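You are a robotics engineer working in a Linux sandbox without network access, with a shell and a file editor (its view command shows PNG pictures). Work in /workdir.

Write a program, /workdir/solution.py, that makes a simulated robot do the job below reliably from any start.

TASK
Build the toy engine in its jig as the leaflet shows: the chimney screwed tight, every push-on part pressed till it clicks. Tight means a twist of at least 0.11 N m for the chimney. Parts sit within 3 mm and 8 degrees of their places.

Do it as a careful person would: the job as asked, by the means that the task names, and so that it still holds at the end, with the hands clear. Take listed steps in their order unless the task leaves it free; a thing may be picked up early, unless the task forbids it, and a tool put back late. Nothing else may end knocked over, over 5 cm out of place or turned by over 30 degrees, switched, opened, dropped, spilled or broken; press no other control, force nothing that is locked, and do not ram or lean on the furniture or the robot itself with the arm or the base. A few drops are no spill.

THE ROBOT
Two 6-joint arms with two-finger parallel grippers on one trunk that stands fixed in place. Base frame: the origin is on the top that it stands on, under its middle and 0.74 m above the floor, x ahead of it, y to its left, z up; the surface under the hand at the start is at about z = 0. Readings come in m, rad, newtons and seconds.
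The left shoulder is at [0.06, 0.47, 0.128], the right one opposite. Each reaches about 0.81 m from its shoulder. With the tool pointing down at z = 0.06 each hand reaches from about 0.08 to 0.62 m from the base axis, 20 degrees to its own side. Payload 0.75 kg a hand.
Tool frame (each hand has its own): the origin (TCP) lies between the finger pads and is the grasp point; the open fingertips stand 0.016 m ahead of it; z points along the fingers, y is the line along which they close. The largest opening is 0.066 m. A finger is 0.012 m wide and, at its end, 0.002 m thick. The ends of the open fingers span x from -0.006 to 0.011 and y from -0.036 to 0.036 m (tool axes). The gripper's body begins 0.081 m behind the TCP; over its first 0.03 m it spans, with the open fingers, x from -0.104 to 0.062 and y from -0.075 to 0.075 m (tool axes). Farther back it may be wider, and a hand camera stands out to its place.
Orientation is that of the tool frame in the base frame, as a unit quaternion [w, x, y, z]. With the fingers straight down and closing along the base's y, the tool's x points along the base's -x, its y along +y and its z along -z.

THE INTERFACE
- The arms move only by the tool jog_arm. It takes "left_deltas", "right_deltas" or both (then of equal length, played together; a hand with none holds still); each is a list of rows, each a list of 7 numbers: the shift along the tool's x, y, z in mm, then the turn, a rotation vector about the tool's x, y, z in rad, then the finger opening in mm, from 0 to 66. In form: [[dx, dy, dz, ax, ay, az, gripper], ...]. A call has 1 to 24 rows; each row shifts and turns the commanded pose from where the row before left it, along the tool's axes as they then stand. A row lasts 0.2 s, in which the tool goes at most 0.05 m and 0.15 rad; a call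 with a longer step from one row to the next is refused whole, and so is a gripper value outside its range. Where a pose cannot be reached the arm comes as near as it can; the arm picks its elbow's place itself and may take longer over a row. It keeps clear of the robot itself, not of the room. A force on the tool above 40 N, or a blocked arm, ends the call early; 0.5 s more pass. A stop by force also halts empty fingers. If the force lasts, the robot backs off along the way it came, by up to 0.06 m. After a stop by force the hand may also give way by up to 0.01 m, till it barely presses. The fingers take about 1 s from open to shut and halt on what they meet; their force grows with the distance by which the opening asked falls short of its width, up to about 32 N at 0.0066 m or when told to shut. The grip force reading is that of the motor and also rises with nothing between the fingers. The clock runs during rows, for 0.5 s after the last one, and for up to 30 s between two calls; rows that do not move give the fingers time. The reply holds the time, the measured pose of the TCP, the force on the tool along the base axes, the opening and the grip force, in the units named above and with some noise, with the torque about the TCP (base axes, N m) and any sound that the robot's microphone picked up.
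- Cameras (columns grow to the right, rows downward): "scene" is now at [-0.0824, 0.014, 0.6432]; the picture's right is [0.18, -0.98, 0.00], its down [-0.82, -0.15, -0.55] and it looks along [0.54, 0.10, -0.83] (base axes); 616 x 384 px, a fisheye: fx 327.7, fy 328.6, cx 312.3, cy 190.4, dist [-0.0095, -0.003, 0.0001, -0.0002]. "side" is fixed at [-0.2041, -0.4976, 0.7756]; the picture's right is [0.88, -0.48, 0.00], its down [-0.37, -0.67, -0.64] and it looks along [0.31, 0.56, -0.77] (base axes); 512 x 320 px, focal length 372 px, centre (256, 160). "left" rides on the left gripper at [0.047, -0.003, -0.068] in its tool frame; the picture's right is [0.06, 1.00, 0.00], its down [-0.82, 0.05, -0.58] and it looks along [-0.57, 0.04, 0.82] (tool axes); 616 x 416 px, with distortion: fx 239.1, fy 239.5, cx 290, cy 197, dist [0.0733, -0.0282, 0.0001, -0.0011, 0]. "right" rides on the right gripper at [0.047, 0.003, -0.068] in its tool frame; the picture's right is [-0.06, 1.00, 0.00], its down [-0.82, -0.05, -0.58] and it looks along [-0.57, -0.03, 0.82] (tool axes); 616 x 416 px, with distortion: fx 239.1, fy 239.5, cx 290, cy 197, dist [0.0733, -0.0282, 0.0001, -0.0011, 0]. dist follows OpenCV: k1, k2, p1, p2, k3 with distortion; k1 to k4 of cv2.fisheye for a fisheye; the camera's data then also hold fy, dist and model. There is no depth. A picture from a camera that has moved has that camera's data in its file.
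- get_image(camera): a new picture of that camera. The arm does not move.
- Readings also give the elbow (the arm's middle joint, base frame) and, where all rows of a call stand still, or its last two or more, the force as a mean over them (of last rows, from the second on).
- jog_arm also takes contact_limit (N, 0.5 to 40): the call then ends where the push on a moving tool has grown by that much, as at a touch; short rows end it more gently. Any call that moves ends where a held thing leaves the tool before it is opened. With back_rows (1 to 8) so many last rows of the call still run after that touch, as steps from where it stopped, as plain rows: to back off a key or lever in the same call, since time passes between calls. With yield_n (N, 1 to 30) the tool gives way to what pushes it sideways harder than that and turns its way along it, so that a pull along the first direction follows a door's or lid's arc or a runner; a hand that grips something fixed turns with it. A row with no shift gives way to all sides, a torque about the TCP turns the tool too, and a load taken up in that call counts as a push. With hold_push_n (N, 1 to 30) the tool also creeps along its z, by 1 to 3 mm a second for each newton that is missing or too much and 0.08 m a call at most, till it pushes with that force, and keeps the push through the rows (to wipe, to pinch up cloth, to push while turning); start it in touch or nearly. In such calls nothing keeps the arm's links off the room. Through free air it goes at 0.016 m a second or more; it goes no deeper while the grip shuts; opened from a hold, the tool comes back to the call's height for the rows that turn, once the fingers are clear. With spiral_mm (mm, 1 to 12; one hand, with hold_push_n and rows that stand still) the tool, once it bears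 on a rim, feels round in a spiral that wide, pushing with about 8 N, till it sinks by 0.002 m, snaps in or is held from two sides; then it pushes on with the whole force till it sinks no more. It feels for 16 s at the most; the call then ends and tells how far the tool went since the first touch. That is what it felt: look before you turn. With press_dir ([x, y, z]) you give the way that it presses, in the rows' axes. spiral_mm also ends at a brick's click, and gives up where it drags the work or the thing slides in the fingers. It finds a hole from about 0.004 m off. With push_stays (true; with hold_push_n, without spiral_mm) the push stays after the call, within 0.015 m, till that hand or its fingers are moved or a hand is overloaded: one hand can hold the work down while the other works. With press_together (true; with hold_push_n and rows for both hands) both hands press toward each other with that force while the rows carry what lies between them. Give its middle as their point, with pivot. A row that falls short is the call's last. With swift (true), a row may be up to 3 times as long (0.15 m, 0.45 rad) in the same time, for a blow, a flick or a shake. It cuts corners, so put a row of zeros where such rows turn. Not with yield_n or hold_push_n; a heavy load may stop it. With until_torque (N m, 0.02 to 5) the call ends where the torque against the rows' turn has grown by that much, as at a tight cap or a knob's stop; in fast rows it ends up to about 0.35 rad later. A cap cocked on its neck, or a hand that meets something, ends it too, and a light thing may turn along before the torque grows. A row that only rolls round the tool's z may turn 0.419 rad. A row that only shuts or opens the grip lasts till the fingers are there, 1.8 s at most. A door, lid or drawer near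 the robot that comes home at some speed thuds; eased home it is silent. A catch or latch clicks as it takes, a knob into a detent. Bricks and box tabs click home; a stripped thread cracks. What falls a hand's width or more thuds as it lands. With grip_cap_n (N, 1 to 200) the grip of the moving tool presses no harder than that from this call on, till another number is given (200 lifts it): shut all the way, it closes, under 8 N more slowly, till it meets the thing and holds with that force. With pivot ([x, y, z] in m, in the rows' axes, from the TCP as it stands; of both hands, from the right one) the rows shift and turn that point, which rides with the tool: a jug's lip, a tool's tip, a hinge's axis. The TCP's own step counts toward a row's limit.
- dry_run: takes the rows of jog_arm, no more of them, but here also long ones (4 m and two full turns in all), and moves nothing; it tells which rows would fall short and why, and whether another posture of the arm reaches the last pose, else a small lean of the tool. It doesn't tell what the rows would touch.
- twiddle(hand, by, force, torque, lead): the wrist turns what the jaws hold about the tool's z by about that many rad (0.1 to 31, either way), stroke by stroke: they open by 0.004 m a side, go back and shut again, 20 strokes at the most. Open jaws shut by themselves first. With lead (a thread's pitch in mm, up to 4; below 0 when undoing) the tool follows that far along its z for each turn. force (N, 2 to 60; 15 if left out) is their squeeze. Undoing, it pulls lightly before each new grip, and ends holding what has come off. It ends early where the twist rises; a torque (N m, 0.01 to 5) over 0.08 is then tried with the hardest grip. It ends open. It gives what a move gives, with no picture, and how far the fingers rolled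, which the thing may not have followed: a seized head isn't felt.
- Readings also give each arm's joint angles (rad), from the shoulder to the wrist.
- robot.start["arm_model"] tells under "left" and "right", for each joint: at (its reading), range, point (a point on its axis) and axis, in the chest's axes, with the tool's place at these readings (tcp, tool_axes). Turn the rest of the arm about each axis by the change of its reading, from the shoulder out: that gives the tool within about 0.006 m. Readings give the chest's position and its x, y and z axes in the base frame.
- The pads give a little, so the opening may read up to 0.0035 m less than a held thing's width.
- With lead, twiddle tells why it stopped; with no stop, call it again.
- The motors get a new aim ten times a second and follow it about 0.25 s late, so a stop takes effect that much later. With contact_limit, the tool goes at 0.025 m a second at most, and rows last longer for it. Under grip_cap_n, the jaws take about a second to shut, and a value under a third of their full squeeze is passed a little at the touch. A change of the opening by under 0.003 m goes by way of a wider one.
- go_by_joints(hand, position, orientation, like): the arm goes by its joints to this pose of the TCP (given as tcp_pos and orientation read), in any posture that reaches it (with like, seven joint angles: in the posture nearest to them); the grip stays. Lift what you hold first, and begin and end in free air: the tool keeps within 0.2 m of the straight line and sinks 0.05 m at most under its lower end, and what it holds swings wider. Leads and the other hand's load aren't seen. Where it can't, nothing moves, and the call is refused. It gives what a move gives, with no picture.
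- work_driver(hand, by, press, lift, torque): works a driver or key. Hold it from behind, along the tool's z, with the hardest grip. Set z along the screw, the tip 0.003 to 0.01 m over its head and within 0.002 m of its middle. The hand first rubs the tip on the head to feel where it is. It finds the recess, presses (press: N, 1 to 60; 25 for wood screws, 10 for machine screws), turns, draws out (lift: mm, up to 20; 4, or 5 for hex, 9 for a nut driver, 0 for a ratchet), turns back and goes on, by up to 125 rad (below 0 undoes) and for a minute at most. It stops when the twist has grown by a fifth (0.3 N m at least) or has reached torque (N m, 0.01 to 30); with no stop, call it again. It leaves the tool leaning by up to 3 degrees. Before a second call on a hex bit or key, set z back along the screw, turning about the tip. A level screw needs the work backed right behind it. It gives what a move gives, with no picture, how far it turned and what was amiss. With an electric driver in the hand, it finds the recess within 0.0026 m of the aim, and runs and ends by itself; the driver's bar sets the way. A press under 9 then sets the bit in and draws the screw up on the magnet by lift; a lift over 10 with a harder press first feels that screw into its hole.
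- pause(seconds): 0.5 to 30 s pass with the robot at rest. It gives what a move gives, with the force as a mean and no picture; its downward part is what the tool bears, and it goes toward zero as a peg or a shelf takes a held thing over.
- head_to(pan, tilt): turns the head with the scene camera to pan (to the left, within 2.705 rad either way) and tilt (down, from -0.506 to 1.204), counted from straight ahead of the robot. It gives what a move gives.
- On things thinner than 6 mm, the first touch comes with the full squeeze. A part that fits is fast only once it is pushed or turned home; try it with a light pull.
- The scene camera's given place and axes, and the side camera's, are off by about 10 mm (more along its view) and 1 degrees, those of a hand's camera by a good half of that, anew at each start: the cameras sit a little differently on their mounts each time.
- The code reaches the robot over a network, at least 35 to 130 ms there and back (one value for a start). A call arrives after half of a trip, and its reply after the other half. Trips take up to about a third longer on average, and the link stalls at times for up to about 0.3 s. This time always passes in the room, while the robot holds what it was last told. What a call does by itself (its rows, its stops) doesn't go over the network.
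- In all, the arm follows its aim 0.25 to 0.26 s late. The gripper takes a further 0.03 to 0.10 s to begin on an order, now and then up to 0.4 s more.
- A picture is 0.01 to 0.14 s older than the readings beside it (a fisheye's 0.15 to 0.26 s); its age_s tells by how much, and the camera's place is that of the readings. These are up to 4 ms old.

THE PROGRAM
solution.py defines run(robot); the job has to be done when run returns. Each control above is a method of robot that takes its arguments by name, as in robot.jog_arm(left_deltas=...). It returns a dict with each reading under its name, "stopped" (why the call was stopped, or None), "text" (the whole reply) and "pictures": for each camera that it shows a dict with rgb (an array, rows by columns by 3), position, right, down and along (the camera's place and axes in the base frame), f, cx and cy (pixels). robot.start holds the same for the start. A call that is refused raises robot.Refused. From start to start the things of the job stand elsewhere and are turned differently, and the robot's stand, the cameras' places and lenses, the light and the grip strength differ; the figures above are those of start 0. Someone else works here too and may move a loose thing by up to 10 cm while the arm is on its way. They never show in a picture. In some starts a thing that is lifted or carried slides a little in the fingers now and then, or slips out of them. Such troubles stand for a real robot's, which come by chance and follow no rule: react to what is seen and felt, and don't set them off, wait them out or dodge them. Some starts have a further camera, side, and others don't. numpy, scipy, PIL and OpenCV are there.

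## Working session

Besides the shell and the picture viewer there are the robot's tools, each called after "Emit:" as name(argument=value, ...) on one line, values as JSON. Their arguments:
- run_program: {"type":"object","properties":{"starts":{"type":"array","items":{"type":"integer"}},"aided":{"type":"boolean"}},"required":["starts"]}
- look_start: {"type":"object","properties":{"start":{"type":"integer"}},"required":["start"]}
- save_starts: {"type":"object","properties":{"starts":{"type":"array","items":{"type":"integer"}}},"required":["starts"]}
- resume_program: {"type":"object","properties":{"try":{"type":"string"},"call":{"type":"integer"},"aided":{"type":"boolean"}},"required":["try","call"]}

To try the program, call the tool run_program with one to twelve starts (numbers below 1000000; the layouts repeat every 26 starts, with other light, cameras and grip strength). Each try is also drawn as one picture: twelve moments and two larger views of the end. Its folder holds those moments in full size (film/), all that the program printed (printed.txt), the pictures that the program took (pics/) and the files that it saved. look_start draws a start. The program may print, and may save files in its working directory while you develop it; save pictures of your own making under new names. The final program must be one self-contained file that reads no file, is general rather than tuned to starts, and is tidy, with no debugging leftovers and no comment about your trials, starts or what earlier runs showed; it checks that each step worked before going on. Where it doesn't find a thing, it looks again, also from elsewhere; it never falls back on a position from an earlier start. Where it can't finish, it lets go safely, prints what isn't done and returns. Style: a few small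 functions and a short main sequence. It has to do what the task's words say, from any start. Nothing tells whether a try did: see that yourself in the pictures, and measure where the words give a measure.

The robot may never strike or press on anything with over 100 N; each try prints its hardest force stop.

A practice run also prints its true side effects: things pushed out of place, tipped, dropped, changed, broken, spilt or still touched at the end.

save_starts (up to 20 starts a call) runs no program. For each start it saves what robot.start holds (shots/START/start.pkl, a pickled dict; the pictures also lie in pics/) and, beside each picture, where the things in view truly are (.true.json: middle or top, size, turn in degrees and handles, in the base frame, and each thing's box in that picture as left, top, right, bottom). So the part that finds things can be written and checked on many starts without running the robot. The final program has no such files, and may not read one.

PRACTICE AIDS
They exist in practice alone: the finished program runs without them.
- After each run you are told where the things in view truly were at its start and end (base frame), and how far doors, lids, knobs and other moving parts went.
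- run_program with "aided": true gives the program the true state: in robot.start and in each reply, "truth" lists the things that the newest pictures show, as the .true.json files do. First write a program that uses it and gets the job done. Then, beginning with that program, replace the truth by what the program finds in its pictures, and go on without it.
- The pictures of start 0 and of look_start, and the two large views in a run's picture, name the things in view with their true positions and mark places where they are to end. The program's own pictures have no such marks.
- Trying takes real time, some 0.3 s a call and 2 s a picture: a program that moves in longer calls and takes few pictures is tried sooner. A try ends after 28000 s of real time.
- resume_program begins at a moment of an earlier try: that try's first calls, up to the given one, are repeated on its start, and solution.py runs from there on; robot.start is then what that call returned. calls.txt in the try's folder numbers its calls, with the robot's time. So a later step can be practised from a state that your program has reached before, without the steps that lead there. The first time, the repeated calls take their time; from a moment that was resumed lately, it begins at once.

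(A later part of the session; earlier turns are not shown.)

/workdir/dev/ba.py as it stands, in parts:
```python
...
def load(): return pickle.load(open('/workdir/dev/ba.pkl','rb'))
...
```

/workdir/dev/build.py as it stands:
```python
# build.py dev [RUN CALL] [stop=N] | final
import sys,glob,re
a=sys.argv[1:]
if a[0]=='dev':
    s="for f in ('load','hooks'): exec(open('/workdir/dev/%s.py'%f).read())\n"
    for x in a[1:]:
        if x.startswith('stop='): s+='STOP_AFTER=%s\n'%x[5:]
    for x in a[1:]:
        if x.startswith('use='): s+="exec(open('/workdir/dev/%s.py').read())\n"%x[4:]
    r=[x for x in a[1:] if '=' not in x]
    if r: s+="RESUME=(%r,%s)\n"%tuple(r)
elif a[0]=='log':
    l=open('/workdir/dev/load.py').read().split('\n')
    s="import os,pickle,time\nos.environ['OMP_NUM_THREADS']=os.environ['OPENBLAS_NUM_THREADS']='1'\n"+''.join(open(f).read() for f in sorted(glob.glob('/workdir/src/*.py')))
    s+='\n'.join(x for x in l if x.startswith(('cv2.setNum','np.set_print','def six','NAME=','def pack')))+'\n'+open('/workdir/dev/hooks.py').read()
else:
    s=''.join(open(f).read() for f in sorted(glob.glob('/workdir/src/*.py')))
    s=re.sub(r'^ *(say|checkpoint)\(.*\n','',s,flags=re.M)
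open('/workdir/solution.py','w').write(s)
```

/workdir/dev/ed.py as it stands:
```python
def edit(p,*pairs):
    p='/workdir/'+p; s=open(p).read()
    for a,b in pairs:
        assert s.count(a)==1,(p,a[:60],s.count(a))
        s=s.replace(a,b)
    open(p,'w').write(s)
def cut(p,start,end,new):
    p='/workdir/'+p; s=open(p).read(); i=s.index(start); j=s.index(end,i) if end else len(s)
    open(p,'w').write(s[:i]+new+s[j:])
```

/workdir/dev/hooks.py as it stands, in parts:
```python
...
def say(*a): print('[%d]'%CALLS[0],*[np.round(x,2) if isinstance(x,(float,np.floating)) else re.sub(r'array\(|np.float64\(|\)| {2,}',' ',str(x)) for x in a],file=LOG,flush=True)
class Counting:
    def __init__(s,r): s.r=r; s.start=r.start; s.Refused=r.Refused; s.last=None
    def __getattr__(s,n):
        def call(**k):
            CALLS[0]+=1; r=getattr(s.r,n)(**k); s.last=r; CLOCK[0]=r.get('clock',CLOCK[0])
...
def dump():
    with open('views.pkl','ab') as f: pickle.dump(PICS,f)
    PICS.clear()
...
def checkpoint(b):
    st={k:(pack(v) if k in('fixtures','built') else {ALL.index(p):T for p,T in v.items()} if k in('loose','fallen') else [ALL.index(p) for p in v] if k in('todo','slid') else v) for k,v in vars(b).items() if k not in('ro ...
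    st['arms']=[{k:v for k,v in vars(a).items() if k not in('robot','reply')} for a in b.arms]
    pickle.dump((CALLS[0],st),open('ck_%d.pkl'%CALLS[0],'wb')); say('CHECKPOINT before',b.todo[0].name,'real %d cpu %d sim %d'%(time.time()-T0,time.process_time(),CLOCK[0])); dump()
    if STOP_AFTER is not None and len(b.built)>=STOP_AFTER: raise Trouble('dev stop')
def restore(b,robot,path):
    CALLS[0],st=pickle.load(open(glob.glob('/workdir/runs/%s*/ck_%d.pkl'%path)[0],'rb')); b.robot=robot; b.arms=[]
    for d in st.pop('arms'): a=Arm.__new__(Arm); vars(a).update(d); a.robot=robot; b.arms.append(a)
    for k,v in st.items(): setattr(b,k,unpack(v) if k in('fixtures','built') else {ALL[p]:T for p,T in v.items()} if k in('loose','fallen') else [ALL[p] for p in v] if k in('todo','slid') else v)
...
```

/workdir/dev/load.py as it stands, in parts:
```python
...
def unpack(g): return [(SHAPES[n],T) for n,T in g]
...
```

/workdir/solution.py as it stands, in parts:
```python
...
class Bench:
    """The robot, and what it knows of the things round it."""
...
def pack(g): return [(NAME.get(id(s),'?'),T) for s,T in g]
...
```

```bash
cd /workdir && python - <<'E'
exec(open('dev/ed.py').read())
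edit('dev/hooks.py',
("st['arms']=[{k:v for k,v in vars(a).items() if k not in('robot','reply')} for a in b.arms]\n    pickle.dump((CALLS[0],st),open('ck_%d.pkl'%CALLS[0],'wb')); say(",
 "st['arms']=[{k:(pack(v) if k=='pole' else v) for k,v in vars(a).items() if k not in('robot','reply')} for a in b.arms]\n    with suppress(Exception): pickle.dump((CALLS[0],st),open('ck_%d.pkl'%CALLS[0],'wb'))\n    say("),
("vars(a).update(d); a.robot=robot;","vars(a).update(d); a.pole=unpack(d.get('pole',[('pole',np.eye(4))])); a.robot=robot;"),
("    with open('views.pkl','ab') as f: pickle.dump(PICS,f)","    with open('views.pkl','ab') as f, suppress(Exception): pickle.dump(PICS,f)"))
E
python dev/build.py final && python -c "
import ast;ast.parse(open('/workdir/solution.py').read());print('final ok')" && python -m pyflakes solution.py 2>/dev/null | head; python dev/build.py log && cd /tmp && python -c "
exec(open('/workdir/solution.py').read())
import glob
f=sorted(glob.glob('/workdir/shots/*/start.pkl'))
print(f[:3])
class R:
    start=pickle.load(open(f[0],'rb')); Refused=Exception
b=Bench(R()); checkpoint(b); print(open('log.txt').read()[-200:], os.path.getsize('ck_0.pkl'))
"; nproc; df -h /workdir | tail -1
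```

```text
final ok
['/workdir/shots/0/start.pkl', '/workdir/shots/1/start.pkl', '/workdir/shots/10/start.pkl']
[0] CHECKPOINT before chassis real 0 cpu 0 sim 0
 3817
2
/dev/vda        252G  3.5G   78G   5% /
```

Emit:
run_program(starts=[224,250,179,181,186,192])

```text
start 224: the program ran to its end; ended at 867 s after 650 calls; force stops 0; side effects: loco chimney is still touched; picture: runs/054_start224/film.png
truly, at the start (base frame, m): engine chassis middle [0.189, -0.23, 0.012], turned 90.0 degrees; geared wheelset middle [0.11, -0.21, 0.026], turned 90.0 degrees; plain wheelset middle [0.11, -0.262, 0.026], turned 90.0 degrees; plain wheelset middle [0.11, -0.158, 0.026], turned 90.0 degrees; engine motor middle [-0.067, -0.086, 0.008], turned 87.0 degrees; ballast weight middle [0.052, -0.198, 0.011], turned 82.0 degrees; green boiler middle [0.158, 0.205, 0.025], turned 75.0 degrees; green cell middle [0.019, -0.328, 0.007], turned 106.0 degrees; red footplate middle [0.243, 0.156, 0.035], turned 86.0 degrees; chimney middle [0.081, 0.243, 0.015], turned 100.0 degrees; yellow dome middle [0.031, 0.176, 0.009], turned 66.0 degrees; headlamp middle [-0.104, 0.266, 0.009], turned 97.0 degrees; blue cab middle [0.23, 0.367, 0.022], turned 77.0 degrees; cab roof middle [-0.063, 0.159, 0.007], turned 65.0 degrees; coal bunker middle [-0.092, 0.324, 0.012], turned 74.0 degrees
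truly, at the end (base frame, m): engine chassis middle [0.085, 0.024, 0.034], turned 90.0 degrees; geared wheelset middle [0.085, -0.009, 0.03], turned 90.0 degrees; plain wheelset middle [0.085, 0.035, 0.03], turned 90.0 degrees; plain wheelset middle [0.085, 0.079, 0.03], turned 90.0 degrees; ballast weight middle [0.085, 0.096, 0.036], turned -1.0 degrees; green boiler middle [0.084, 0.058, 0.079], turned 90.0 degrees; green cell middle [0.085, 0.034, 0.04], turned 90.0 degrees; red footplate middle [0.085, 0.031, 0.072], turned 90.0 degrees; chimney middle [0.09, 0.089, 0.22], turned 143.0 degrees; yellow dome middle [0.031, 0.176, 0.009], turned 66.0 degrees; headlamp middle [-0.104, 0.266, 0.009], turned 97.0 degrees; blue cab middle [0.23, 0.367, 0.022], turned 77.0 degrees; cab roof middle [-0.063, 0.159, 0.007], turned 65.0 degrees; coal bunker middle [-0.092, 0.324, 0.012], turned 74.0 degrees; engine leaflet middle [-0.252, 0.098, 0.133], turned 84.0 degrees
footplate: out of reach
chimney: out of reach
chimney: out of reach
chimney: out of reach
chimney: out of reach
chimney: out of reach
chimney: out of reach
chimney: out of reach
chimney: out of reach
Stopped: the chimney could not be put on. Not put on: chimney, dome, headlamp, bunker, cab, roof

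start 250: the program ran to its end; ended at 1096 s after 856 calls; force stops 0; side effects: none; picture: runs/054_start250/film.png
truly, at the start (base frame, m): engine chassis middle [0.189, -0.23, 0.012], turned 90.0 degrees; geared wheelset middle [0.11, -0.21, 0.026], turned 90.0 degrees; plain wheelset middle [0.11, -0.262, 0.026], turned 90.0 degrees; plain wheelset middle [0.11, -0.158, 0.026], turned 90.0 degrees; engine motor middle [-0.067, -0.086, 0.008], turned 87.0 degrees; ballast weight middle [0.052, -0.198, 0.011], turned 82.0 degrees; green boiler middle [0.158, 0.205, 0.025], turned 75.0 degrees; green cell middle [0.019, -0.328, 0.007], turned 106.0 degrees; red footplate middle [0.243, 0.156, 0.035], turned 86.0 degrees; chimney middle [0.081, 0.243, 0.015], turned 100.0 degrees; yellow dome middle [0.031, 0.176, 0.009], turned 66.0 degrees; headlamp middle [-0.104, 0.266, 0.009], turned 97.0 degrees; blue cab middle [0.23, 0.367, 0.022], turned 77.0 degrees; cab roof middle [-0.063, 0.159, 0.007], turned 65.0 degrees; coal bunker middle [-0.092, 0.324, 0.012], turned 74.0 degrees
truly, at the end (base frame, m): engine chassis middle [0.086, 0.024, 0.034], turned 90.0 degrees; geared wheelset middle [0.087, -0.01, 0.03], turned 90.0 degrees; plain wheelset middle [0.086, 0.035, 0.03], turned 90.0 degrees; plain wheelset middle [0.085, 0.078, 0.03], turned 91.0 degrees; engine motor middle [0.086, -0.026, 0.038], turned 90.0 degrees; ballast weight middle [0.086, 0.096, 0.036], turned 0.0 degrees; green boiler middle [0.158, 0.205, 0.025], turned 75.0 degrees; green cell middle [0.086, 0.034, 0.04], turned 90.0 degrees; red footplate middle [0.119, 0.307, 0.035], turned 0.0 degrees; chimney middle [0.081, 0.243, 0.015], turned 100.0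 degrees; yellow dome middle [0.031, 0.176, 0.009], turned 66.0 degrees; headlamp middle [-0.104, 0.266, 0.009], turned 97.0 degrees; blue cab middle [0.23, 0.367, 0.022], turned 77.0 degrees; cab roof middle [-0.063, 0.159, 0.007], turned 65.0 degrees; coal bunker middle [-0.092, 0.324, 0.012], turned 74.0 degrees; label feeder middle [0.054, 0.77, 0.038], turned 90.0 degrees
footplate: out of reach
footplate: the hand cannot get at it
footplate: out of reach
footplate: out of reach
footplate: out of reach
footplate: out of reach
footplate: out of reach
footplate: out of reach
Stopped: the footplate could not be put on. Not put on: footplate, boiler, chimney, dome, headlamp, bunker, cab, roof

start 179: the program ran to its end; ended at 1176 s after 761 calls; force stops 0; side effects: none; picture: runs/054_start179/film.png
truly, at the start (base frame, m): engine chassis middle [0.003, 0.158, 0.012], turned -93.0 degrees; geared wheelset middle [0.14, 0.26, 0.026], turned -90.0 degrees; plain wheelset middle [0.14, 0.312, 0.026], turned -90.0 degrees; plain wheelset middle [0.14, 0.208, 0.026], turned -90.0 degrees; engine motor middle [0.227, 0.235, 0.008], turned -96.0 degrees; ballast weight middle [0.344, 0.17, 0.011], turned -62.0 degrees; green boiler middle [0.165, -0.194, 0.025], turned -75.0 degrees; green cell middle [0.296, 0.359, 0.007], turned -56.0 degrees; red footplate middle [0.046, -0.167, 0.035], turned -92.0 degrees; chimney middle [0.248, -0.127, 0.015], turned -71.0 degrees; yellow dome middle [0.291, -0.102, 0.009], turned -106.0 degrees; headlamp middle [0.201, -0.12, 0.009], turned -125.0 degrees; blue cab middle [0.18, -0.335, 0.022], turned -96.0 degrees; cab roof middle [0.301, -0.184, 0.007], turned -93.0 degrees; coal bunker middle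 [0.258, -0.305, 0.012], turned -105.0 degrees; engine leaflet middle [0.52, -0.046, 0.133], turned -90.0 degrees
truly, at the end (base frame, m): engine chassis middle [0.165, 0.026, 0.034], turned -90.0 degrees; geared wheelset middle [0.163, 0.059, 0.03], turned -90.0 degrees; plain wheelset middle [0.163, 0.015, 0.03], turned -90.0 degrees; plain wheelset middle [0.164, -0.029, 0.03], turned -90.0 degrees; engine motor middle [0.164, 0.075, 0.038], turned -90.0 degrees; ballast weight middle [0.165, -0.047, 0.035], turned -90.0 degrees; green boiler middle [0.165, -0.008, 0.079], turned -90.0 degrees; green cell middle [0.164, 0.016, 0.04], turned -90.0 degrees; red footplate middle [0.165, 0.019, 0.072], turned -90.0 degrees; chimney middle [0.164, -0.037, 0.11], turned -106.0 degrees; yellow dome middle [0.165, -0.001, 0.105], turned -108.0 degrees; headlamp middle [0.164, -0.059, 0.063], turned -90.0 degrees; blue cab middle [0.165, 0.058, 0.076], turned -90.0 degrees; cab roof middle [0.165, 0.058, 0.099], turned -90.0 degrees; coal bunker middle [0.165, 0.092, 0.066], turned 90.0 degrees; small parts carton middle [0.545, 0.48, 0.065], turned -84.0 degrees
The engine is built.

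start 181: the program ran to its end; ended at 1229 s after 814 calls; force stops 0; side effects: none; picture: runs/054_start181/film.png
truly, at the start (base frame, m): engine chassis middle [0.02, 0.203, 0.012], turned -98.0 degrees; geared wheelset middle [0.14, 0.26, 0.026], turned -90.0 degrees; plain wheelset middle [0.14, 0.312, 0.026], turned -90.0 degrees; plain wheelset middle [0.14, 0.208, 0.026], turned -90.0 degrees; engine motor middle [0.209, 0.234, 0.008], turned -98.0 degrees; ballast weight middle [0.289, 0.129, 0.011], turned -82.0 degrees; green boiler middle [0.168, -0.174, 0.025], turned -94.0 degrees; green cell middle [0.281, 0.36, 0.007], turned -79.0 degrees; red footplate middle [0.031, -0.234, 0.035], turned -83.0 degrees; chimney middle [0.116, -0.186, 0.015], turned -111.0 degrees; yellow dome middle [0.251, -0.166, 0.009], turned -114.0 degrees; headlamp middle [0.235, -0.129, 0.009], turned -94.0 degrees; blue cab middle [0.169, -0.331, 0.022], turned -67.0 degrees; cab roof middle [0.33, -0.164, 0.007], turned -60.0 degrees; coal bunker middle [0.264, -0.31, 0.012], turned -75.0 degrees; engine leaflet middle [0.455, 0.104, 0.133], turned -92.0 degrees
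truly, at the end (base frame, m): engine chassis middle [0.165, 0.026, 0.034], turned -90.0 degrees; geared wheelset middle [0.164, 0.06, 0.03], turned -90.0 degrees; plain wheelset middle [0.165, 0.016, 0.03], turned -91.0 degrees; plain wheelset middle [0.166, -0.028, 0.03], turned -90.0 degrees; engine motor middle [0.165, 0.076, 0.038], turned -91.0 degrees; ballast weight middle [0.165, -0.046, 0.035], turned -90.0 degrees; green boiler middle [0.165, -0.007, 0.079], turned -90.0 degrees; green cell middle [0.165, 0.017, 0.04], turned -89.0 degrees; red footplate middle [0.165, 0.02, 0.072], turned -90.0 degrees; chimney middle [0.165, -0.036, 0.11], turned -131.0 degrees; yellow dome middle [0.165, 0.0, 0.105], turned -112.0 degrees; headlamp middle [0.165, -0.059, 0.063], turned -91.0 degrees; blue cab middle [0.165, 0.059, 0.076], turned 90.0 degrees; cab roof middle [0.165, 0.059, 0.099], turned -90.0 degrees; coal bunker middle [0.165, 0.092, 0.066], turned -90.0 degrees; small parts carton middle [0.545, 0.48, 0.065], turned -84.0 degrees
weight: it has been moved
cab: out of reach
The engine is built.

start 186: the program ran to its end; ended at 1229 s after 824 calls; force stops 0; side effects: none; picture: runs/054_start186/film.png
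truly, at the start (base frame, m): engine chassis middle [0.06, 0.299, 0.012], turned -100.0 degrees; geared wheelset middle [0.14, 0.26, 0.026], turned -90.0 degrees; plain wheelset middle [0.14, 0.312, 0.026], turned -90.0 degrees; plain wheelset middle [0.14, 0.208, 0.026], turned -90.0 degrees; engine motor middle [0.283, 0.098, 0.008], turned -88.0 degrees; ballast weight middle [0.331, 0.239, 0.011], turned -84.0 degrees; green boiler middle [0.16, -0.206, 0.025], turned -100.0 degrees; green cell middle [0.294, 0.318, 0.007], turned -119.0 degrees; red footplate middle [0.015, -0.203, 0.035], turned -83.0 degrees; chimney middle [0.346, -0.08, 0.015], turned -80.0 degrees; yellow dome middle [0.226, -0.175, 0.009], turned -89.0 degrees; headlamp middle [0.111, -0.165, 0.009], turned -95.0 degrees; blue cab middle [0.14, -0.348, 0.022], turned -113.0 degrees; cab roof middle [0.294, -0.143, 0.007], turned -86.0 degrees; coal bunker middle [0.285, -0.307, 0.012], turned -107.0 degrees; engine leaflet middle [0.498, -0.112, 0.133], turned -98.0 degrees
truly, at the end (base frame, m): engine chassis middle [0.165, 0.026, 0.034], turned -90.0 degrees; geared wheelset middle [0.165, 0.06, 0.03], turned -90.0 degrees; plain wheelset middle [0.165, 0.016, 0.03], turned -90.0 degrees; plain wheelset middle [0.165, -0.028, 0.03], turned -90.0 degrees; engine motor middle [0.164, 0.076, 0.038], turned -91.0 degrees; ballast weight middle [0.165, -0.046, 0.035], turned -90.0 degrees; green boiler middle [0.165, -0.008, 0.079], turned -90.0 degrees; green cell middle [0.165, 0.016, 0.04], turned -90.0 degrees; red footplate middle [0.165, 0.019, 0.072], turned -90.0 degrees; chimney middle [0.165, -0.037, 0.11], turned -99.0 degrees; yellow dome middle [0.165, -0.001, 0.105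], turned -91.0 degrees; headlamp middle [0.165, -0.059, 0.063], turned -90.0 degrees; blue cab middle [0.165, 0.058, 0.076], turned -90.0 degrees; cab roof middle [0.165, 0.058, 0.099], turned -90.0 degrees; coal bunker middle [0.165, 0.092, 0.066], turned -90.0 degrees; small parts carton middle [0.545, 0.48, 0.065], turned -84.0 degrees
roof: it has been moved
The engine is built.

start 192: the program ran to its end; ended at 1217 s after 777 calls; force stops 0; side effects: none; picture: runs/054_start192/film.png
truly, at the start (base frame, m): engine chassis middle [0.047, 0.294, 0.012], turned -82.0 degrees; geared wheelset middle [0.14, 0.26, 0.026], turned -90.0 degrees; plain wheelset middle [0.14, 0.312, 0.026], turned -90.0 degrees; plain wheelset middle [0.14, 0.208, 0.026], turned -90.0 degrees; engine motor middle [0.273, 0.142, 0.008], turned -88.0 degrees; ballast weight middle [0.2, 0.229, 0.011], turned -86.0 degrees; green boiler middle [0.078, -0.092, 0.025], turned -84.0 degrees; green cell middle [0.174, 0.382, 0.007], turned -69.0 degrees; red footplate middle [0.048, -0.258, 0.035], turned -98.0 degrees; chimney middle [0.259, -0.061, 0.015], turned -75.0 degrees; yellow dome middle [0.239, -0.143, 0.009], turned -98.0 degrees; headlamp middle [0.227, -0.226, 0.009], turned -118.0 degrees; blue cab middle [0.195, -0.326, 0.022], turned -115.0 degrees; cab roof middle [0.339, -0.187, 0.007], turned -94.0 degrees; coal bunker middle [0.158, -0.139, 0.012], turned -109.0 degrees; engine leaflet middle [0.453, 0.097, 0.133], turned -74.0 degrees
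truly, at the end (base frame, m): engine chassis middle [0.165, 0.026, 0.034], turned -90.0 degrees; geared wheelset middle [0.165, 0.059, 0.03], turned -90.0 degrees; plain wheelset middle [0.165, 0.015, 0.03], turned -90.0 degrees; plain wheelset middle [0.166, -0.029, 0.03], turned -90.0 degrees; engine motor middle [0.165, 0.076, 0.038], turned -91.0 degrees; ballast weight middle [0.165, -0.047, 0.035], turned -90.0 degrees; green boiler middle [0.164, -0.008, 0.079], turned -90.0 degrees; green cell middle [0.165, 0.016, 0.04], turned -90.0 degrees; red footplate middle [0.165, 0.02, 0.072], turned -90.0 degrees; chimney middle [0.165, -0.036, 0.11], turned -94.0 degrees; yellow dome middle [0.164, -0.001, 0.105], turned -103.0 degrees; headlamp middle [0.165, -0.059, 0.063], turned -91.0 degrees; blue cab middle [0.165, 0.059, 0.076], turned -90.0 degrees; cab roof middle [0.165, 0.059, 0.099], turned -90.0 degrees; coal bunker middle [0.165, 0.092, 0.066], turned -90.0 degrees; small parts carton middle [0.545, 0.48, 0.065], turned -84.0 degrees
The engine is built.
```

```bash
cd /workdir; grep -nE "CHECKPOINT|SEAT|TROUBLE|END|heard|>>|ease" runs/054_start224/log.txt | cut -c1-260 | sed -n 1,90p
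```

```text
68:[90] CHECKPOINT before chassis real 175 cpu 30 sim 118
95:[128] SEAT chassis 0.63 [-0.3 -0.64 0.31 0.1 -0.06 -0.01]
96:[128] CHECKPOINT before geared wheelset real 243 cpu 36 sim 183
123:[173] SEAT geared wheelset 0.79 [-0.8 -0.89 0.14 0.11 0. 0.17]
124:[173] CHECKPOINT before wheelset real 310 cpu 39 sim 239
151:[221] SEAT wheelset 0.81 [-0.02 -0.39 0.36 -0.16 -0.02 0.15]
152:[221] CHECKPOINT before wheelset real 369 cpu 42 sim 300
161:[239] ease 2 [-0.31 0.48 6.33] [ 3.57 24.72 9.79 -3.87 1.54 0.46] [2.4 7.82 3. 1.05 1.25 3.94] [ 1.51 0.76 0.83 0.03 1.57 -0.1 ]
179:[267] SEAT wheelset 0.78 [-0.69 0.4 0.22 -0.12 -0.02 -0.12]
180:[267] CHECKPOINT before motor real 420 cpu 45 sim 358
212:[329] SEAT motor 0.66 [-0.59 0.43 0.03 -0.05 0.07 0.32]
213:[329] CHECKPOINT before weight real 505 cpu 55 sim 447
238:[365] SEAT weight 0.78 [ 0.2 -0.38 -0.75 -0.24 0.57 0.08]
239:[365] CHECKPOINT before cell real 557 cpu 59 sim 496
257:[408] ease 4 [0.07 0.12 5.43] [ 3.28 8.89 33.29 -2.41 -10.49 3.15] [2.24 7.54 4.45 1.99 1.25 1.69] [ 1.51 0.72 0.96 0.01 1.66 -0.1 ]
269:[426]  >> jog_arm ['heard: snap']
271:[432] CHECKPOINT before footplate real 645 cpu 66 sim 587
290:[462]  >> jog_arm ["left hand out of reach, approached as far as the arm can: row 2 (row 2: the arm would meet the robot's body; short by 0.004 m and 0.0 rad "]
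291:[463] TROUBLE footplate out of reach [ 88.27 20.24 82.83 120. 124.38 -13.16] 57.2
315:[511]  >> jog_arm ['heard: snap']
317:[517] CHECKPOINT before boiler real 764 cpu 78 sim 703
347:[566] SEAT boiler 0.71 [-0.11 0.45 0.37 -0.51 0.52 0.3 ]
348:[566] CHECKPOINT before chimney real 830 cpu 82 sim 765
371:[604]  >> jog_arm ['stopped in row 4 (left hand : the torque grew by the amount asked; the commanded pose is now the measured one']
373:[635]  >> jog_arm ['left hand out of reach, approached as far as the arm can: row 12 (row 12: joint 6 at its end (1 is at the shoulder ; short by 0.001 m and 0.07 rad ']
374:[636] TROUBLE chimney out of reach [ 81.53 89.55 132.54 -123.6 128.92 2.76] 19.0
375:[637]  >> jog_arm ['left hand out of reach, approached as far as the arm can: row 1 (row 1: joint 6 at its end (1 is at the shoulder ; short by 0.008 m and 0.087 rad ']
376:[638] TROUBLE chimney out of reach [ 81.44 89.6 144.21 -123.2 128.5 3.83] 19.0
377:[639]  >> jog_arm ['left hand out of reach, approached as far as the arm can: row 1 (row 1: joint 6 at its end (1 is at the shoulder ; short by 0.006 m and 0.07 rad ']
378:[640] TROUBLE chimney out of reach [ 81.45 89.26 155.81 -122.96 128.24 4.54] 19.0
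379:[641]  >> jog_arm ['left hand out of reach, approached as far as the arm can: row 1 (row 1: joint 6 at its end (1 is at the shoulder ; short by 0.005 m and 0.07 rad ']
380:[642] TROUBLE chimney out of reach [ 83.63 87.45 169.33 -123.25 127.8 4.73] 19.0
381:[643]  >> jog_arm ['left hand out of reach, approached as far as the arm can: row 1 (row 1: joint 6 at its end (1 is at the shoulder ; short by 0.004 m and 0.087 rad ']
382:[644] TROUBLE chimney out of reach [ 84.72 86.92 183.23 -123.26 127.8 4.74] 19.0
383:[645]  >> jog_arm ['left hand out of reach, approached as far as the arm can: row 1 (row 1: joint 6 at its end (1 is at the shoulder ; short by 0.006 m and 0.087 rad ']
384:[646] TROUBLE chimney out of reach [ 85.02 87.07 198.88 -123.35 127.88 4.38] 19.0
385:[647]  >> jog_arm ['left hand out of reach, approached as far as the arm can: row 1 (row 1: joint 6 at its end (1 is at the shoulder ; short by 0.005 m and 0.087 rad ']
386:[648] TROUBLE chimney out of reach [ 85.8 86.82 214.76 -123.44 127.96 4.39] 19.0
387:[649]  >> jog_arm ['left hand out of reach, approached as far as the arm can: row 1 (row 1: joint 6 at its end (1 is at the shoulder ; short by 0.006 m and 0.087 rad ']
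388:[650] TROUBLE chimney out of reach [ 86.48 86.88 229.1 -123.79 127.95 4.03] 19.0
389:[650] END real 942 cpu 89 sim 866 mem 370
```

```bash
cd /workdir && grep -nE "CHECKPOINT|SEAT|TROUBLE|END|heard|>>|ease" runs/054_start250/log.txt | cut -c1-260 | sed -n 1,90p; grep -nE -B6 -A3 "TROUBLE cab" runs/054_start181/log.txt | cut -c1-260
```

```text
68:[90] CHECKPOINT before chassis real 175 cpu 31 sim 121
92:[131] SEAT chassis 0.64 [-0.81 0.03 0.47 -0.05 -0.03 -0.01]
93:[131] CHECKPOINT before geared wheelset real 252 cpu 36 sim 183
119:[170] SEAT geared wheelset 0.78 [-0.54 -1.17 0.14 0.23 0.01 0.29]
120:[170] CHECKPOINT before wheelset real 311 cpu 38 sim 233
147:[213] SEAT wheelset 0.78 [-0.21 -0.23 0.3 0.06 -0.02 0.14]
148:[213] CHECKPOINT before wheelset real 373 cpu 41 sim 289
162:[241] ease 2 [1.1 0.83 5.71] [ 0.04 23.16 11.89 -3.02 -0.56 -1. ] [2.13 7.97 3. 1. 1.25 1.42] [ 1.51 0.76 0.87 0.02 1.53 -0.09]
175:[257] SEAT wheelset 0.79 [-0.6 0.14 0.1 -0.06 -0.01 -0.08]
176:[257] CHECKPOINT before motor real 428 cpu 44 sim 346
209:[323] SEAT motor 0.66 [-0.43 -0.55 0.3 0.05 -0.06 0.06]
210:[323] CHECKPOINT before weight real 518 cpu 54 sim 442
220:[341] ease 2 [-0.77 -0.32 4.09] [-1.87 25.55 13.01 -1.74 -4.13 -2.13] [1.22 6.47 6.79 2.37 2.73 1.59] [ 1.51 0.64 1.09 0.04 1.23 -0.1 ]
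221:[342] ease 3 [-0.77 -0.32 4.18] [-0.9 19.75 15.38 -2.23 -4.9 -1.89] [1.38 7.43 7.19 2.45 2.86 1.63] [ 1.51 0.64 1.09 0.04 1.23 -0.1 ]
236:[366] SEAT weight 0.81 [ 0.04 -0.39 -0.19 0.02 0.23 0.23]
237:[366] CHECKPOINT before cell real 584 cpu 59 sim 500
265:[421]  >> jog_arm ['heard: snap']
267:[427] CHECKPOINT before footplate real 671 cpu 67 sim 584
283:[458]  >> jog_arm ["left hand out of reach, approached as far as the arm can: row 1 (row 1: the arm would meet the robot's body; short by 0.004 m and 0.0 rad "]
284:[459] TROUBLE footplate out of reach [101.31 19.37 87.26 119.95 122.6 -11.66] 57.0
288:[473]  >> dry_run ["left hand would fall short: row 5, 6, 7, 8 (row 5: the arm would meet the robot's body; short by 0.025 m and 0.0 rad; no clear posture reaches the last pose from here; it"]
289:[474]  >> dry_run ["left hand would fall short: row 5, 6, 7, 8 (row 5: the arm would meet the robot's body; short by 0.028 m and 0.0 rad; no clear posture reaches the last pose from here; it"]
290:[475]  >> dry_run ["left hand would fall short: row 5, 6, 7, 8 (row 5: the arm would meet the robot's body; short by 0.028 m and 0.0 rad; no clear posture reaches the last pose from here; it"]
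291:[476]  >> dry_run ["left hand would fall short: row 5, 6, 7, 8 (row 5: the arm would meet the robot's body; short by 0.025 m and 0.0 rad; no clear posture reaches the last pose from here; it"]
292:[477]  >> dry_run ["left hand would fall short: row 5, 6, 7, 8 (row 5: the arm would meet the robot's body; short by 0.028 m and 0.0 rad; no clear posture reaches the last pose from here; it"]
293:[478]  >> dry_run ["left hand would fall short: row 5, 6, 7, 8 (row 5: the arm would meet the robot's body; short by 0.028 m and 0.0 rad; no clear posture reaches the last pose from here; it"]
295:[479]  >> dry_run ["left hand would fall short: row 5, 8 (row 5: the arm would meet the robot's body; short by 0.015 m and 0.0 rad; no clear posture reaches the last pose from here; it does "]
296:[480]  >> dry_run ["left hand would fall short: row 5, 8 (row 5: the arm would meet the robot's body; short by 0.015 m and 0.0 rad; no clear posture reaches the last pose from here; it does "]
297:[481]  >> dry_run ["left hand would fall short: row 5, 8 (row 5: the arm would meet the robot's body; short by 0.015 m and 0.0 rad; no clear posture reaches the last pose from here; it does "]
298:[482]  >> dry_run ["left hand would fall short: row 5, 8 (row 5: the arm would meet the robot's body; short by 0.015 m and 0.0 rad; no clear posture reaches the last pose from here; it does "]
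299:[483]  >> dry_run ["left hand would fall short: row 5, 8 (row 5: the arm would meet the robot's body; short by 0.015 m and 0.0 rad; no clear posture reaches the last pose from here; it does "]
300:[484]  >> dry_run ["left hand would fall short: row 5, 8 (row 5: the arm would meet the robot's body; short by 0.015 m and 0.0 rad; no clear posture reaches the last pose from here; it does "]
302:[485]  >> dry_run ["left hand would fall short: row 13, 16 (row 13: the arm would meet the robot's body; short by 0.028 m and 0.0 rad; no clear posture reaches the last pose from here; it do"]
303:[486]  >> dry_run ["left hand would fall short: row 13, 16 (row 13: the arm would meet the robot's body; short by 0.028 m and 0.0 rad; no clear posture reaches the last pose from here; it do"]
304:[487]  >> dry_run ["left hand would fall short: row 13, 16 (row 13: the arm would meet the robot's body; short by 0.028 m and 0.0 rad; no clear posture reaches the last pose from here; it do"]
305:[488]  >> dry_run ["left hand would fall short: row 13, 16 (row 13: the arm would meet the robot's body; short by 0.028 m and 0.0 rad; no clear posture reaches the last pose from here; it do"]
306:[489]  >> dry_run ["left hand would fall short: row 13, 16 (row 13: the arm would meet the robot's body; short by 0.03 m and 0.0 rad; no clear posture reaches the last pose from here; it doe"]
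307:[490]  >> dry_run ["left hand would fall short: row 13, 16 (row 13: the arm would meet the robot's body; short by 0.028 m and 0.0 rad; no clear posture reaches the last pose from here; it do"]
309:[491]  >> dry_run ["left hand would fall short: row 5, 8 (row 5: the arm would meet the robot's body; short by 0.023 m and 0.0 rad; no clear posture reaches the last pose from here; it does "]
310:[492]  >> dry_run ["left hand would fall short: row 5, 8 (row 5: the arm would meet the robot's body; short by 0.026 m and 0.0 rad; no clear posture reaches the last pose from here; it does "]
311:[493]  >> dry_run ["left hand would fall short: row 5, 8 (row 5: the arm would meet the robot's body; short by 0.026 m and 0.0 rad; no clear posture reaches the last pose from here; it does "]
312:[494]  >> dry_run ["left hand would fall short: row 5, 8 (row 5: the arm would meet the robot's body; short by 0.023 m and 0.0 rad; no clear posture reaches the last pose from here; it does "]
313:[495]  >> dry_run ["left hand would fall short: row 5, 8 (row 5: the arm would meet the robot's body; short by 0.026 m and 0.0 rad; no clear posture reaches the last pose from here; it does "]
314:[496]  >> dry_run ["left hand would fall short: row 5, 8 (row 5: the arm would meet the robot's body; short by 0.026 m and 0.0 rad; no clear posture reaches the last pose from here; it does "]
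316:[497]  >> dry_run ["left hand would fall short: row 5, 6, 7, 8 (row 5: the arm would meet the robot's body; short by 0.028 m and 0.0 rad; no clear posture reaches the last pose from here; it"]
317:[498]  >> dry_run ["left hand would fall short: row 5, 6, 7, 8 (row 5: the arm would meet the robot's body; short by 0.03 m and 0.0 rad; no clear posture reaches the last pose from here; it "]
318:[499]  >> dry_run ["left hand would fall short: row 5, 6, 7, 8 (row 5: the arm would meet the robot's body; short by 0.03 m and 0.0 rad; no clear posture reaches the last pose from here; it "]
319:[500]  >> dry_run ["left hand would fall short: row 5, 6, 7, 8 (row 5: the arm would meet the robot's body; short by 0.029 m and 0.0 rad; no clear posture reaches the last pose from here; it"]
320:[501]  >> dry_run ["left hand would fall short: row 5, 6, 7, 8 (row 5: the arm would meet the robot's body; short by 0.03 m and 0.0 rad; no clear posture reaches the last pose from here; it "]
321:[502]  >> dry_run ["left hand would fall short: row 5, 6, 7, 8 (row 5: the arm would meet the robot's body; short by 0.031 m and 0.0 rad; no clear posture reaches the last pose from here; it"]
323:[503]  >> dry_run ["left hand would fall short: row 13, 14, 16 (row 13: the arm would meet the robot's body; short by 0.029 m and 0.0 rad; no clear posture reaches the last pose from here; i"]
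324:[504]  >> dry_run ["left hand would fall short: row 13, 14, 16 (row 13: the arm would meet the robot's body; short by 0.029 m and 0.0 rad; no clear posture reaches the last pose from here; i"]
325:[505]  >> dry_run ["left hand would fall short: row 13, 14, 16 (row 13: the arm would meet the robot's body; short by 0.029 m and 0.0 rad; no clear posture reaches the last pose from here; i"]
326:[506]  >> dry_run ["left hand would fall short: row 13, 14, 16 (row 13: the arm would meet the robot's body; short by 0.029 m and 0.0 rad; no clear posture reaches the last pose from here; i"]
327:[507]  >> dry_run ["left hand would fall short: row 13, 14, 16 (row 13: the arm would meet the robot's body; short by 0.029 m and 0.0 rad; no clear posture reaches the last pose from here; i"]
328:[508]  >> dry_run ["left hand would fall short: row 13, 14, 16 (row 13: the arm would meet the robot's body; short by 0.029 m and 0.0 rad; no clear posture reaches the last pose from here; i"]
330:[509]  >> dry_run ["left hand would fall short: row 5, 8 (row 5: the arm would meet the robot's body; short by 0.021 m and 0.0 rad; no clear posture reaches the last pose from here; it does "]
331:[510]  >> dry_run ["left hand would fall short: row 5, 8 (row 5: the arm would meet the robot's body; short by 0.021 m and 0.0 rad; no clear posture reaches the last pose from here; it does "]
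332:[511]  >> dry_run ["left hand would fall short: row 5, 8 (row 5: the arm would meet the robot's body; short by 0.021 m and 0.0 rad; no clear posture reaches the last pose from here; it does "]
333:[512]  >> dry_run ["left hand would fall short: row 5, 8 (row 5: the arm would meet the robot's body; short by 0.021 m and 0.0 rad; no clear posture reaches the last pose from here; it does "]
334:[513]  >> dry_run ["left hand would fall short: row 5, 8 (row 5: the arm would meet the robot's body; short by 0.02 m and 0.0 rad; no clear posture reaches the last pose from here; it does w"]
335:[514]  >> dry_run ["left hand would fall short: row 5, 8 (row 5: the arm would meet the robot's body; short by 0.02 m and 0.0 rad; no clear posture reaches the last pose from here; it does w"]
337:[515]  >> dry_run ["left hand would fall short: row 11 (row 11: the arm would meet the robot's body; short by 0.022 m and 0.0 rad; no clear posture reaches the last pose from here; it does w"]
338:[516]  >> dry_run ["left hand would fall short: row 11 (row 11: the arm would meet the robot's body; short by 0.022 m and 0.0 rad; no clear posture reaches the last pose from here; it does w"]
339:[517]  >> dry_run ["left hand would fall short: row 11 (row 11: the arm would meet the robot's body; short by 0.022 m and 0.0 rad; no clear posture reaches the last pose from here; it does w"]
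340:[518]  >> dry_run ["left hand would fall short: row 11 (row 11: the arm would meet the robot's body; short by 0.02 m and 0.0 rad; no clear posture reaches the last pose from here; it does wi"]
341:[519]  >> dry_run ["left hand would fall short: row 11, 14 (row 11: the arm would meet the robot's body; short by 0.021 m and 0.0 rad; no clear posture reaches the last pose from here; it do"]
342:[520]  >> dry_run ["left hand would fall short: row 11 (row 11: the arm would meet the robot's body; short by 0.019 m and 0.0 rad; no clear posture reaches the last pose from here; it does w"]
344:[521]  >> dry_run ["left hand would fall short: row 5, 6, 8 (row 5: the arm would meet the robot's body; short by 0.02 m and 0.0 rad; no clear posture reaches the last pose from here; it doe"]
345:[522]  >> dry_run ["left hand would fall short: row 5, 6, 8 (row 5: the arm would meet the robot's body; short by 0.02 m and 0.0 rad; no clear posture reaches the last pose from here; it doe"]
346:[523]  >> dry_run ["left hand would fall short: row 5, 6, 8 (row 5: the arm would meet the robot's body; short by 0.02 m and 0.0 rad; no clear posture reaches the last pose from here; it doe"]
347:[524]  >> dry_run ["left hand would fall short: row 5, 6, 8 (row 5: the arm would meet the robot's body; short by 0.02 m and 0.0 rad; no clear posture reaches the last pose from here; it doe"]
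348:[525]  >> dry_run ["left hand would fall short: row 5, 6, 8 (row 5: the arm would meet the robot's body; short by 0.02 m and 0.0 rad; no clear posture reaches the last pose from here; it doe"]
349:[526]  >> dry_run ["left hand would fall short: row 5, 6, 8 (row 5: the arm would meet the robot's body; short by 0.019 m and 0.0 rad; no clear posture reaches the last pose from here; it do"]
351:[527]  >> dry_run ["left hand would fall short: row 5 (row 5: the arm would meet the robot's body; short by 0.024 m and 0.0 rad; no clear posture reaches the last pose from here; it does wit"]
352:[528]  >> dry_run ["left hand would fall short: row 5 (row 5: the arm would meet the robot's body; short by 0.024 m and 0.0 rad; no clear posture reaches the last pose from here; it does wit"]
353:[529]  >> dry_run ["left hand would fall short: row 5 (row 5: the arm would meet the robot's body; short by 0.024 m and 0.0 rad; no clear posture reaches the last pose from here; it does wit"]
354:[530]  >> dry_run ["left hand would fall short: row 5 (row 5: the arm would meet the robot's body; short by 0.026 m and 0.0 rad; no clear posture reaches the last pose from here; it does wit"]
355:[531]  >> dry_run ["left hand would fall short: row 5 (row 5: the arm would meet the robot's body; short by 0.026 m and 0.0 rad; no clear posture reaches the last pose from here; it does wit"]
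356:[532]  >> dry_run ["left hand would fall short: row 5 (row 5: the arm would meet the robot's body; short by 0.026 m and 0.0 rad; no clear posture reaches the last pose from here; it does wit"]
358:[533]  >> dry_run ["left hand would fall short: row 5 (row 5: the arm would meet the robot's body; short by 0.006 m and 0.0 rad; another posture of the arm reaches the last pose "]
359:[534]  >> dry_run ["left hand would fall short: row 5 (row 5: the arm would meet the robot's body; short by 0.011 m and 0.0 rad; another posture of the arm reaches the last pose "]
360:[535]  >> dry_run ["left hand would fall short: row 5 (row 5: the arm would meet the robot's body; short by 0.009 m and 0.0 rad; another posture of the arm reaches the last pose "]
361:[536]  >> dry_run ["left hand would fall short: row 5 (row 5: the arm would meet the robot's body; short by 0.014 m and 0.0 rad; another posture of the arm reaches the last pose "]
362:[537]  >> dry_run ["left hand would fall short: row 5 (row 5: the arm would meet the robot's body; short by 0.009 m and 0.0 rad; another posture of the arm reaches the last pose "]
363:[538]  >> dry_run ["left hand would fall short: row 5 (row 5: the arm would meet the robot's body; short by 0.014 m and 0.0 rad; another posture of the arm reaches the last pose "]
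365:[539]  >> dry_run ["left hand would fall short: row 13 (row 13: the arm would meet the robot's body; short by 0.005 m and 0.0 rad; another posture of the arm reaches the last pose "]
366:[540]  >> dry_run ["left hand would fall short: row 13 (row 13: the arm would meet the robot's body; short by 0.005 m and 0.0 rad; another posture of the arm reaches the last pose "]
367:[541]  >> dry_run ["left hand would fall short: row 13 (row 13: the arm would meet the robot's body; short by 0.005 m and 0.0 rad; another posture of the arm reaches the last pose "]
368:[542]  >> dry_run ["left hand would fall short: row 13 (row 13: the arm would meet the robot's body; short by 0.003 m and 0.0 rad; another posture of the arm reaches the last pose "]
395-[697] CHECKPOINT before cab real 1261 cpu 91 sim 1054
396-[698] grasp 24.56 True 50 [ -1.47 0. 36.55 9.42 0. 179.75] [ [169., 98., 140.] ,  [ 169., -333., 130.] ,  [ 179., -333., 120.] ,  [ 179., -333., 106.] ]
397-[700] explain 0.27 [( 0.29 ,  [ 0., -3., 0., 0., 0., -2.]  , ( 0.07 ,  [42., -8., 0., 0., 0., 88.]  , ( 0.05 ,  [ 1., 16., 0., 0., 0., -2.]  ]
398-[700] see cab 0.56 673 [-0.41 -0.05 -1.01 -0.05 -0.1 -0.03]
399-[706] see cab 0.56 700 [-0.27 0.15 -0. 0.01 0.01 0.15]
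400-[707]  >> jog_arm ["right hand out of reach, approached as far as the arm can: row 4 (row 4: the arm would meet the robot's body; short by 0.006 m and 0.0 rad "]
401:[708] TROUBLE cab out of reach [ 183.75 -313.71 55.68 -149.14 96.74 6.82] 62.1
402-[719] explain 0.28 [( 0.31 ,  [-4., 7., 1., 0., 0., -6.]  , ( 0.23 ,  [ 14., 4., 20., -5., -90., -5.]  , ( 0.17 ,  [ -4., 7., 45., -10., -180., -0.]  ]
403-[719] FOUND cab 0.31 [ 178.05 -322.1 0. 0. 0. -72.41]
404-[720] grasp 22.13 True 50 [ -1.47 0. 36.55 9.42 0. 179.75] [ [ 224., -356., 104.] ,  [ 200., -337., 105.] ,  [ 176., -317., 106.] ,  [ 176., -317., 106.] ]
```

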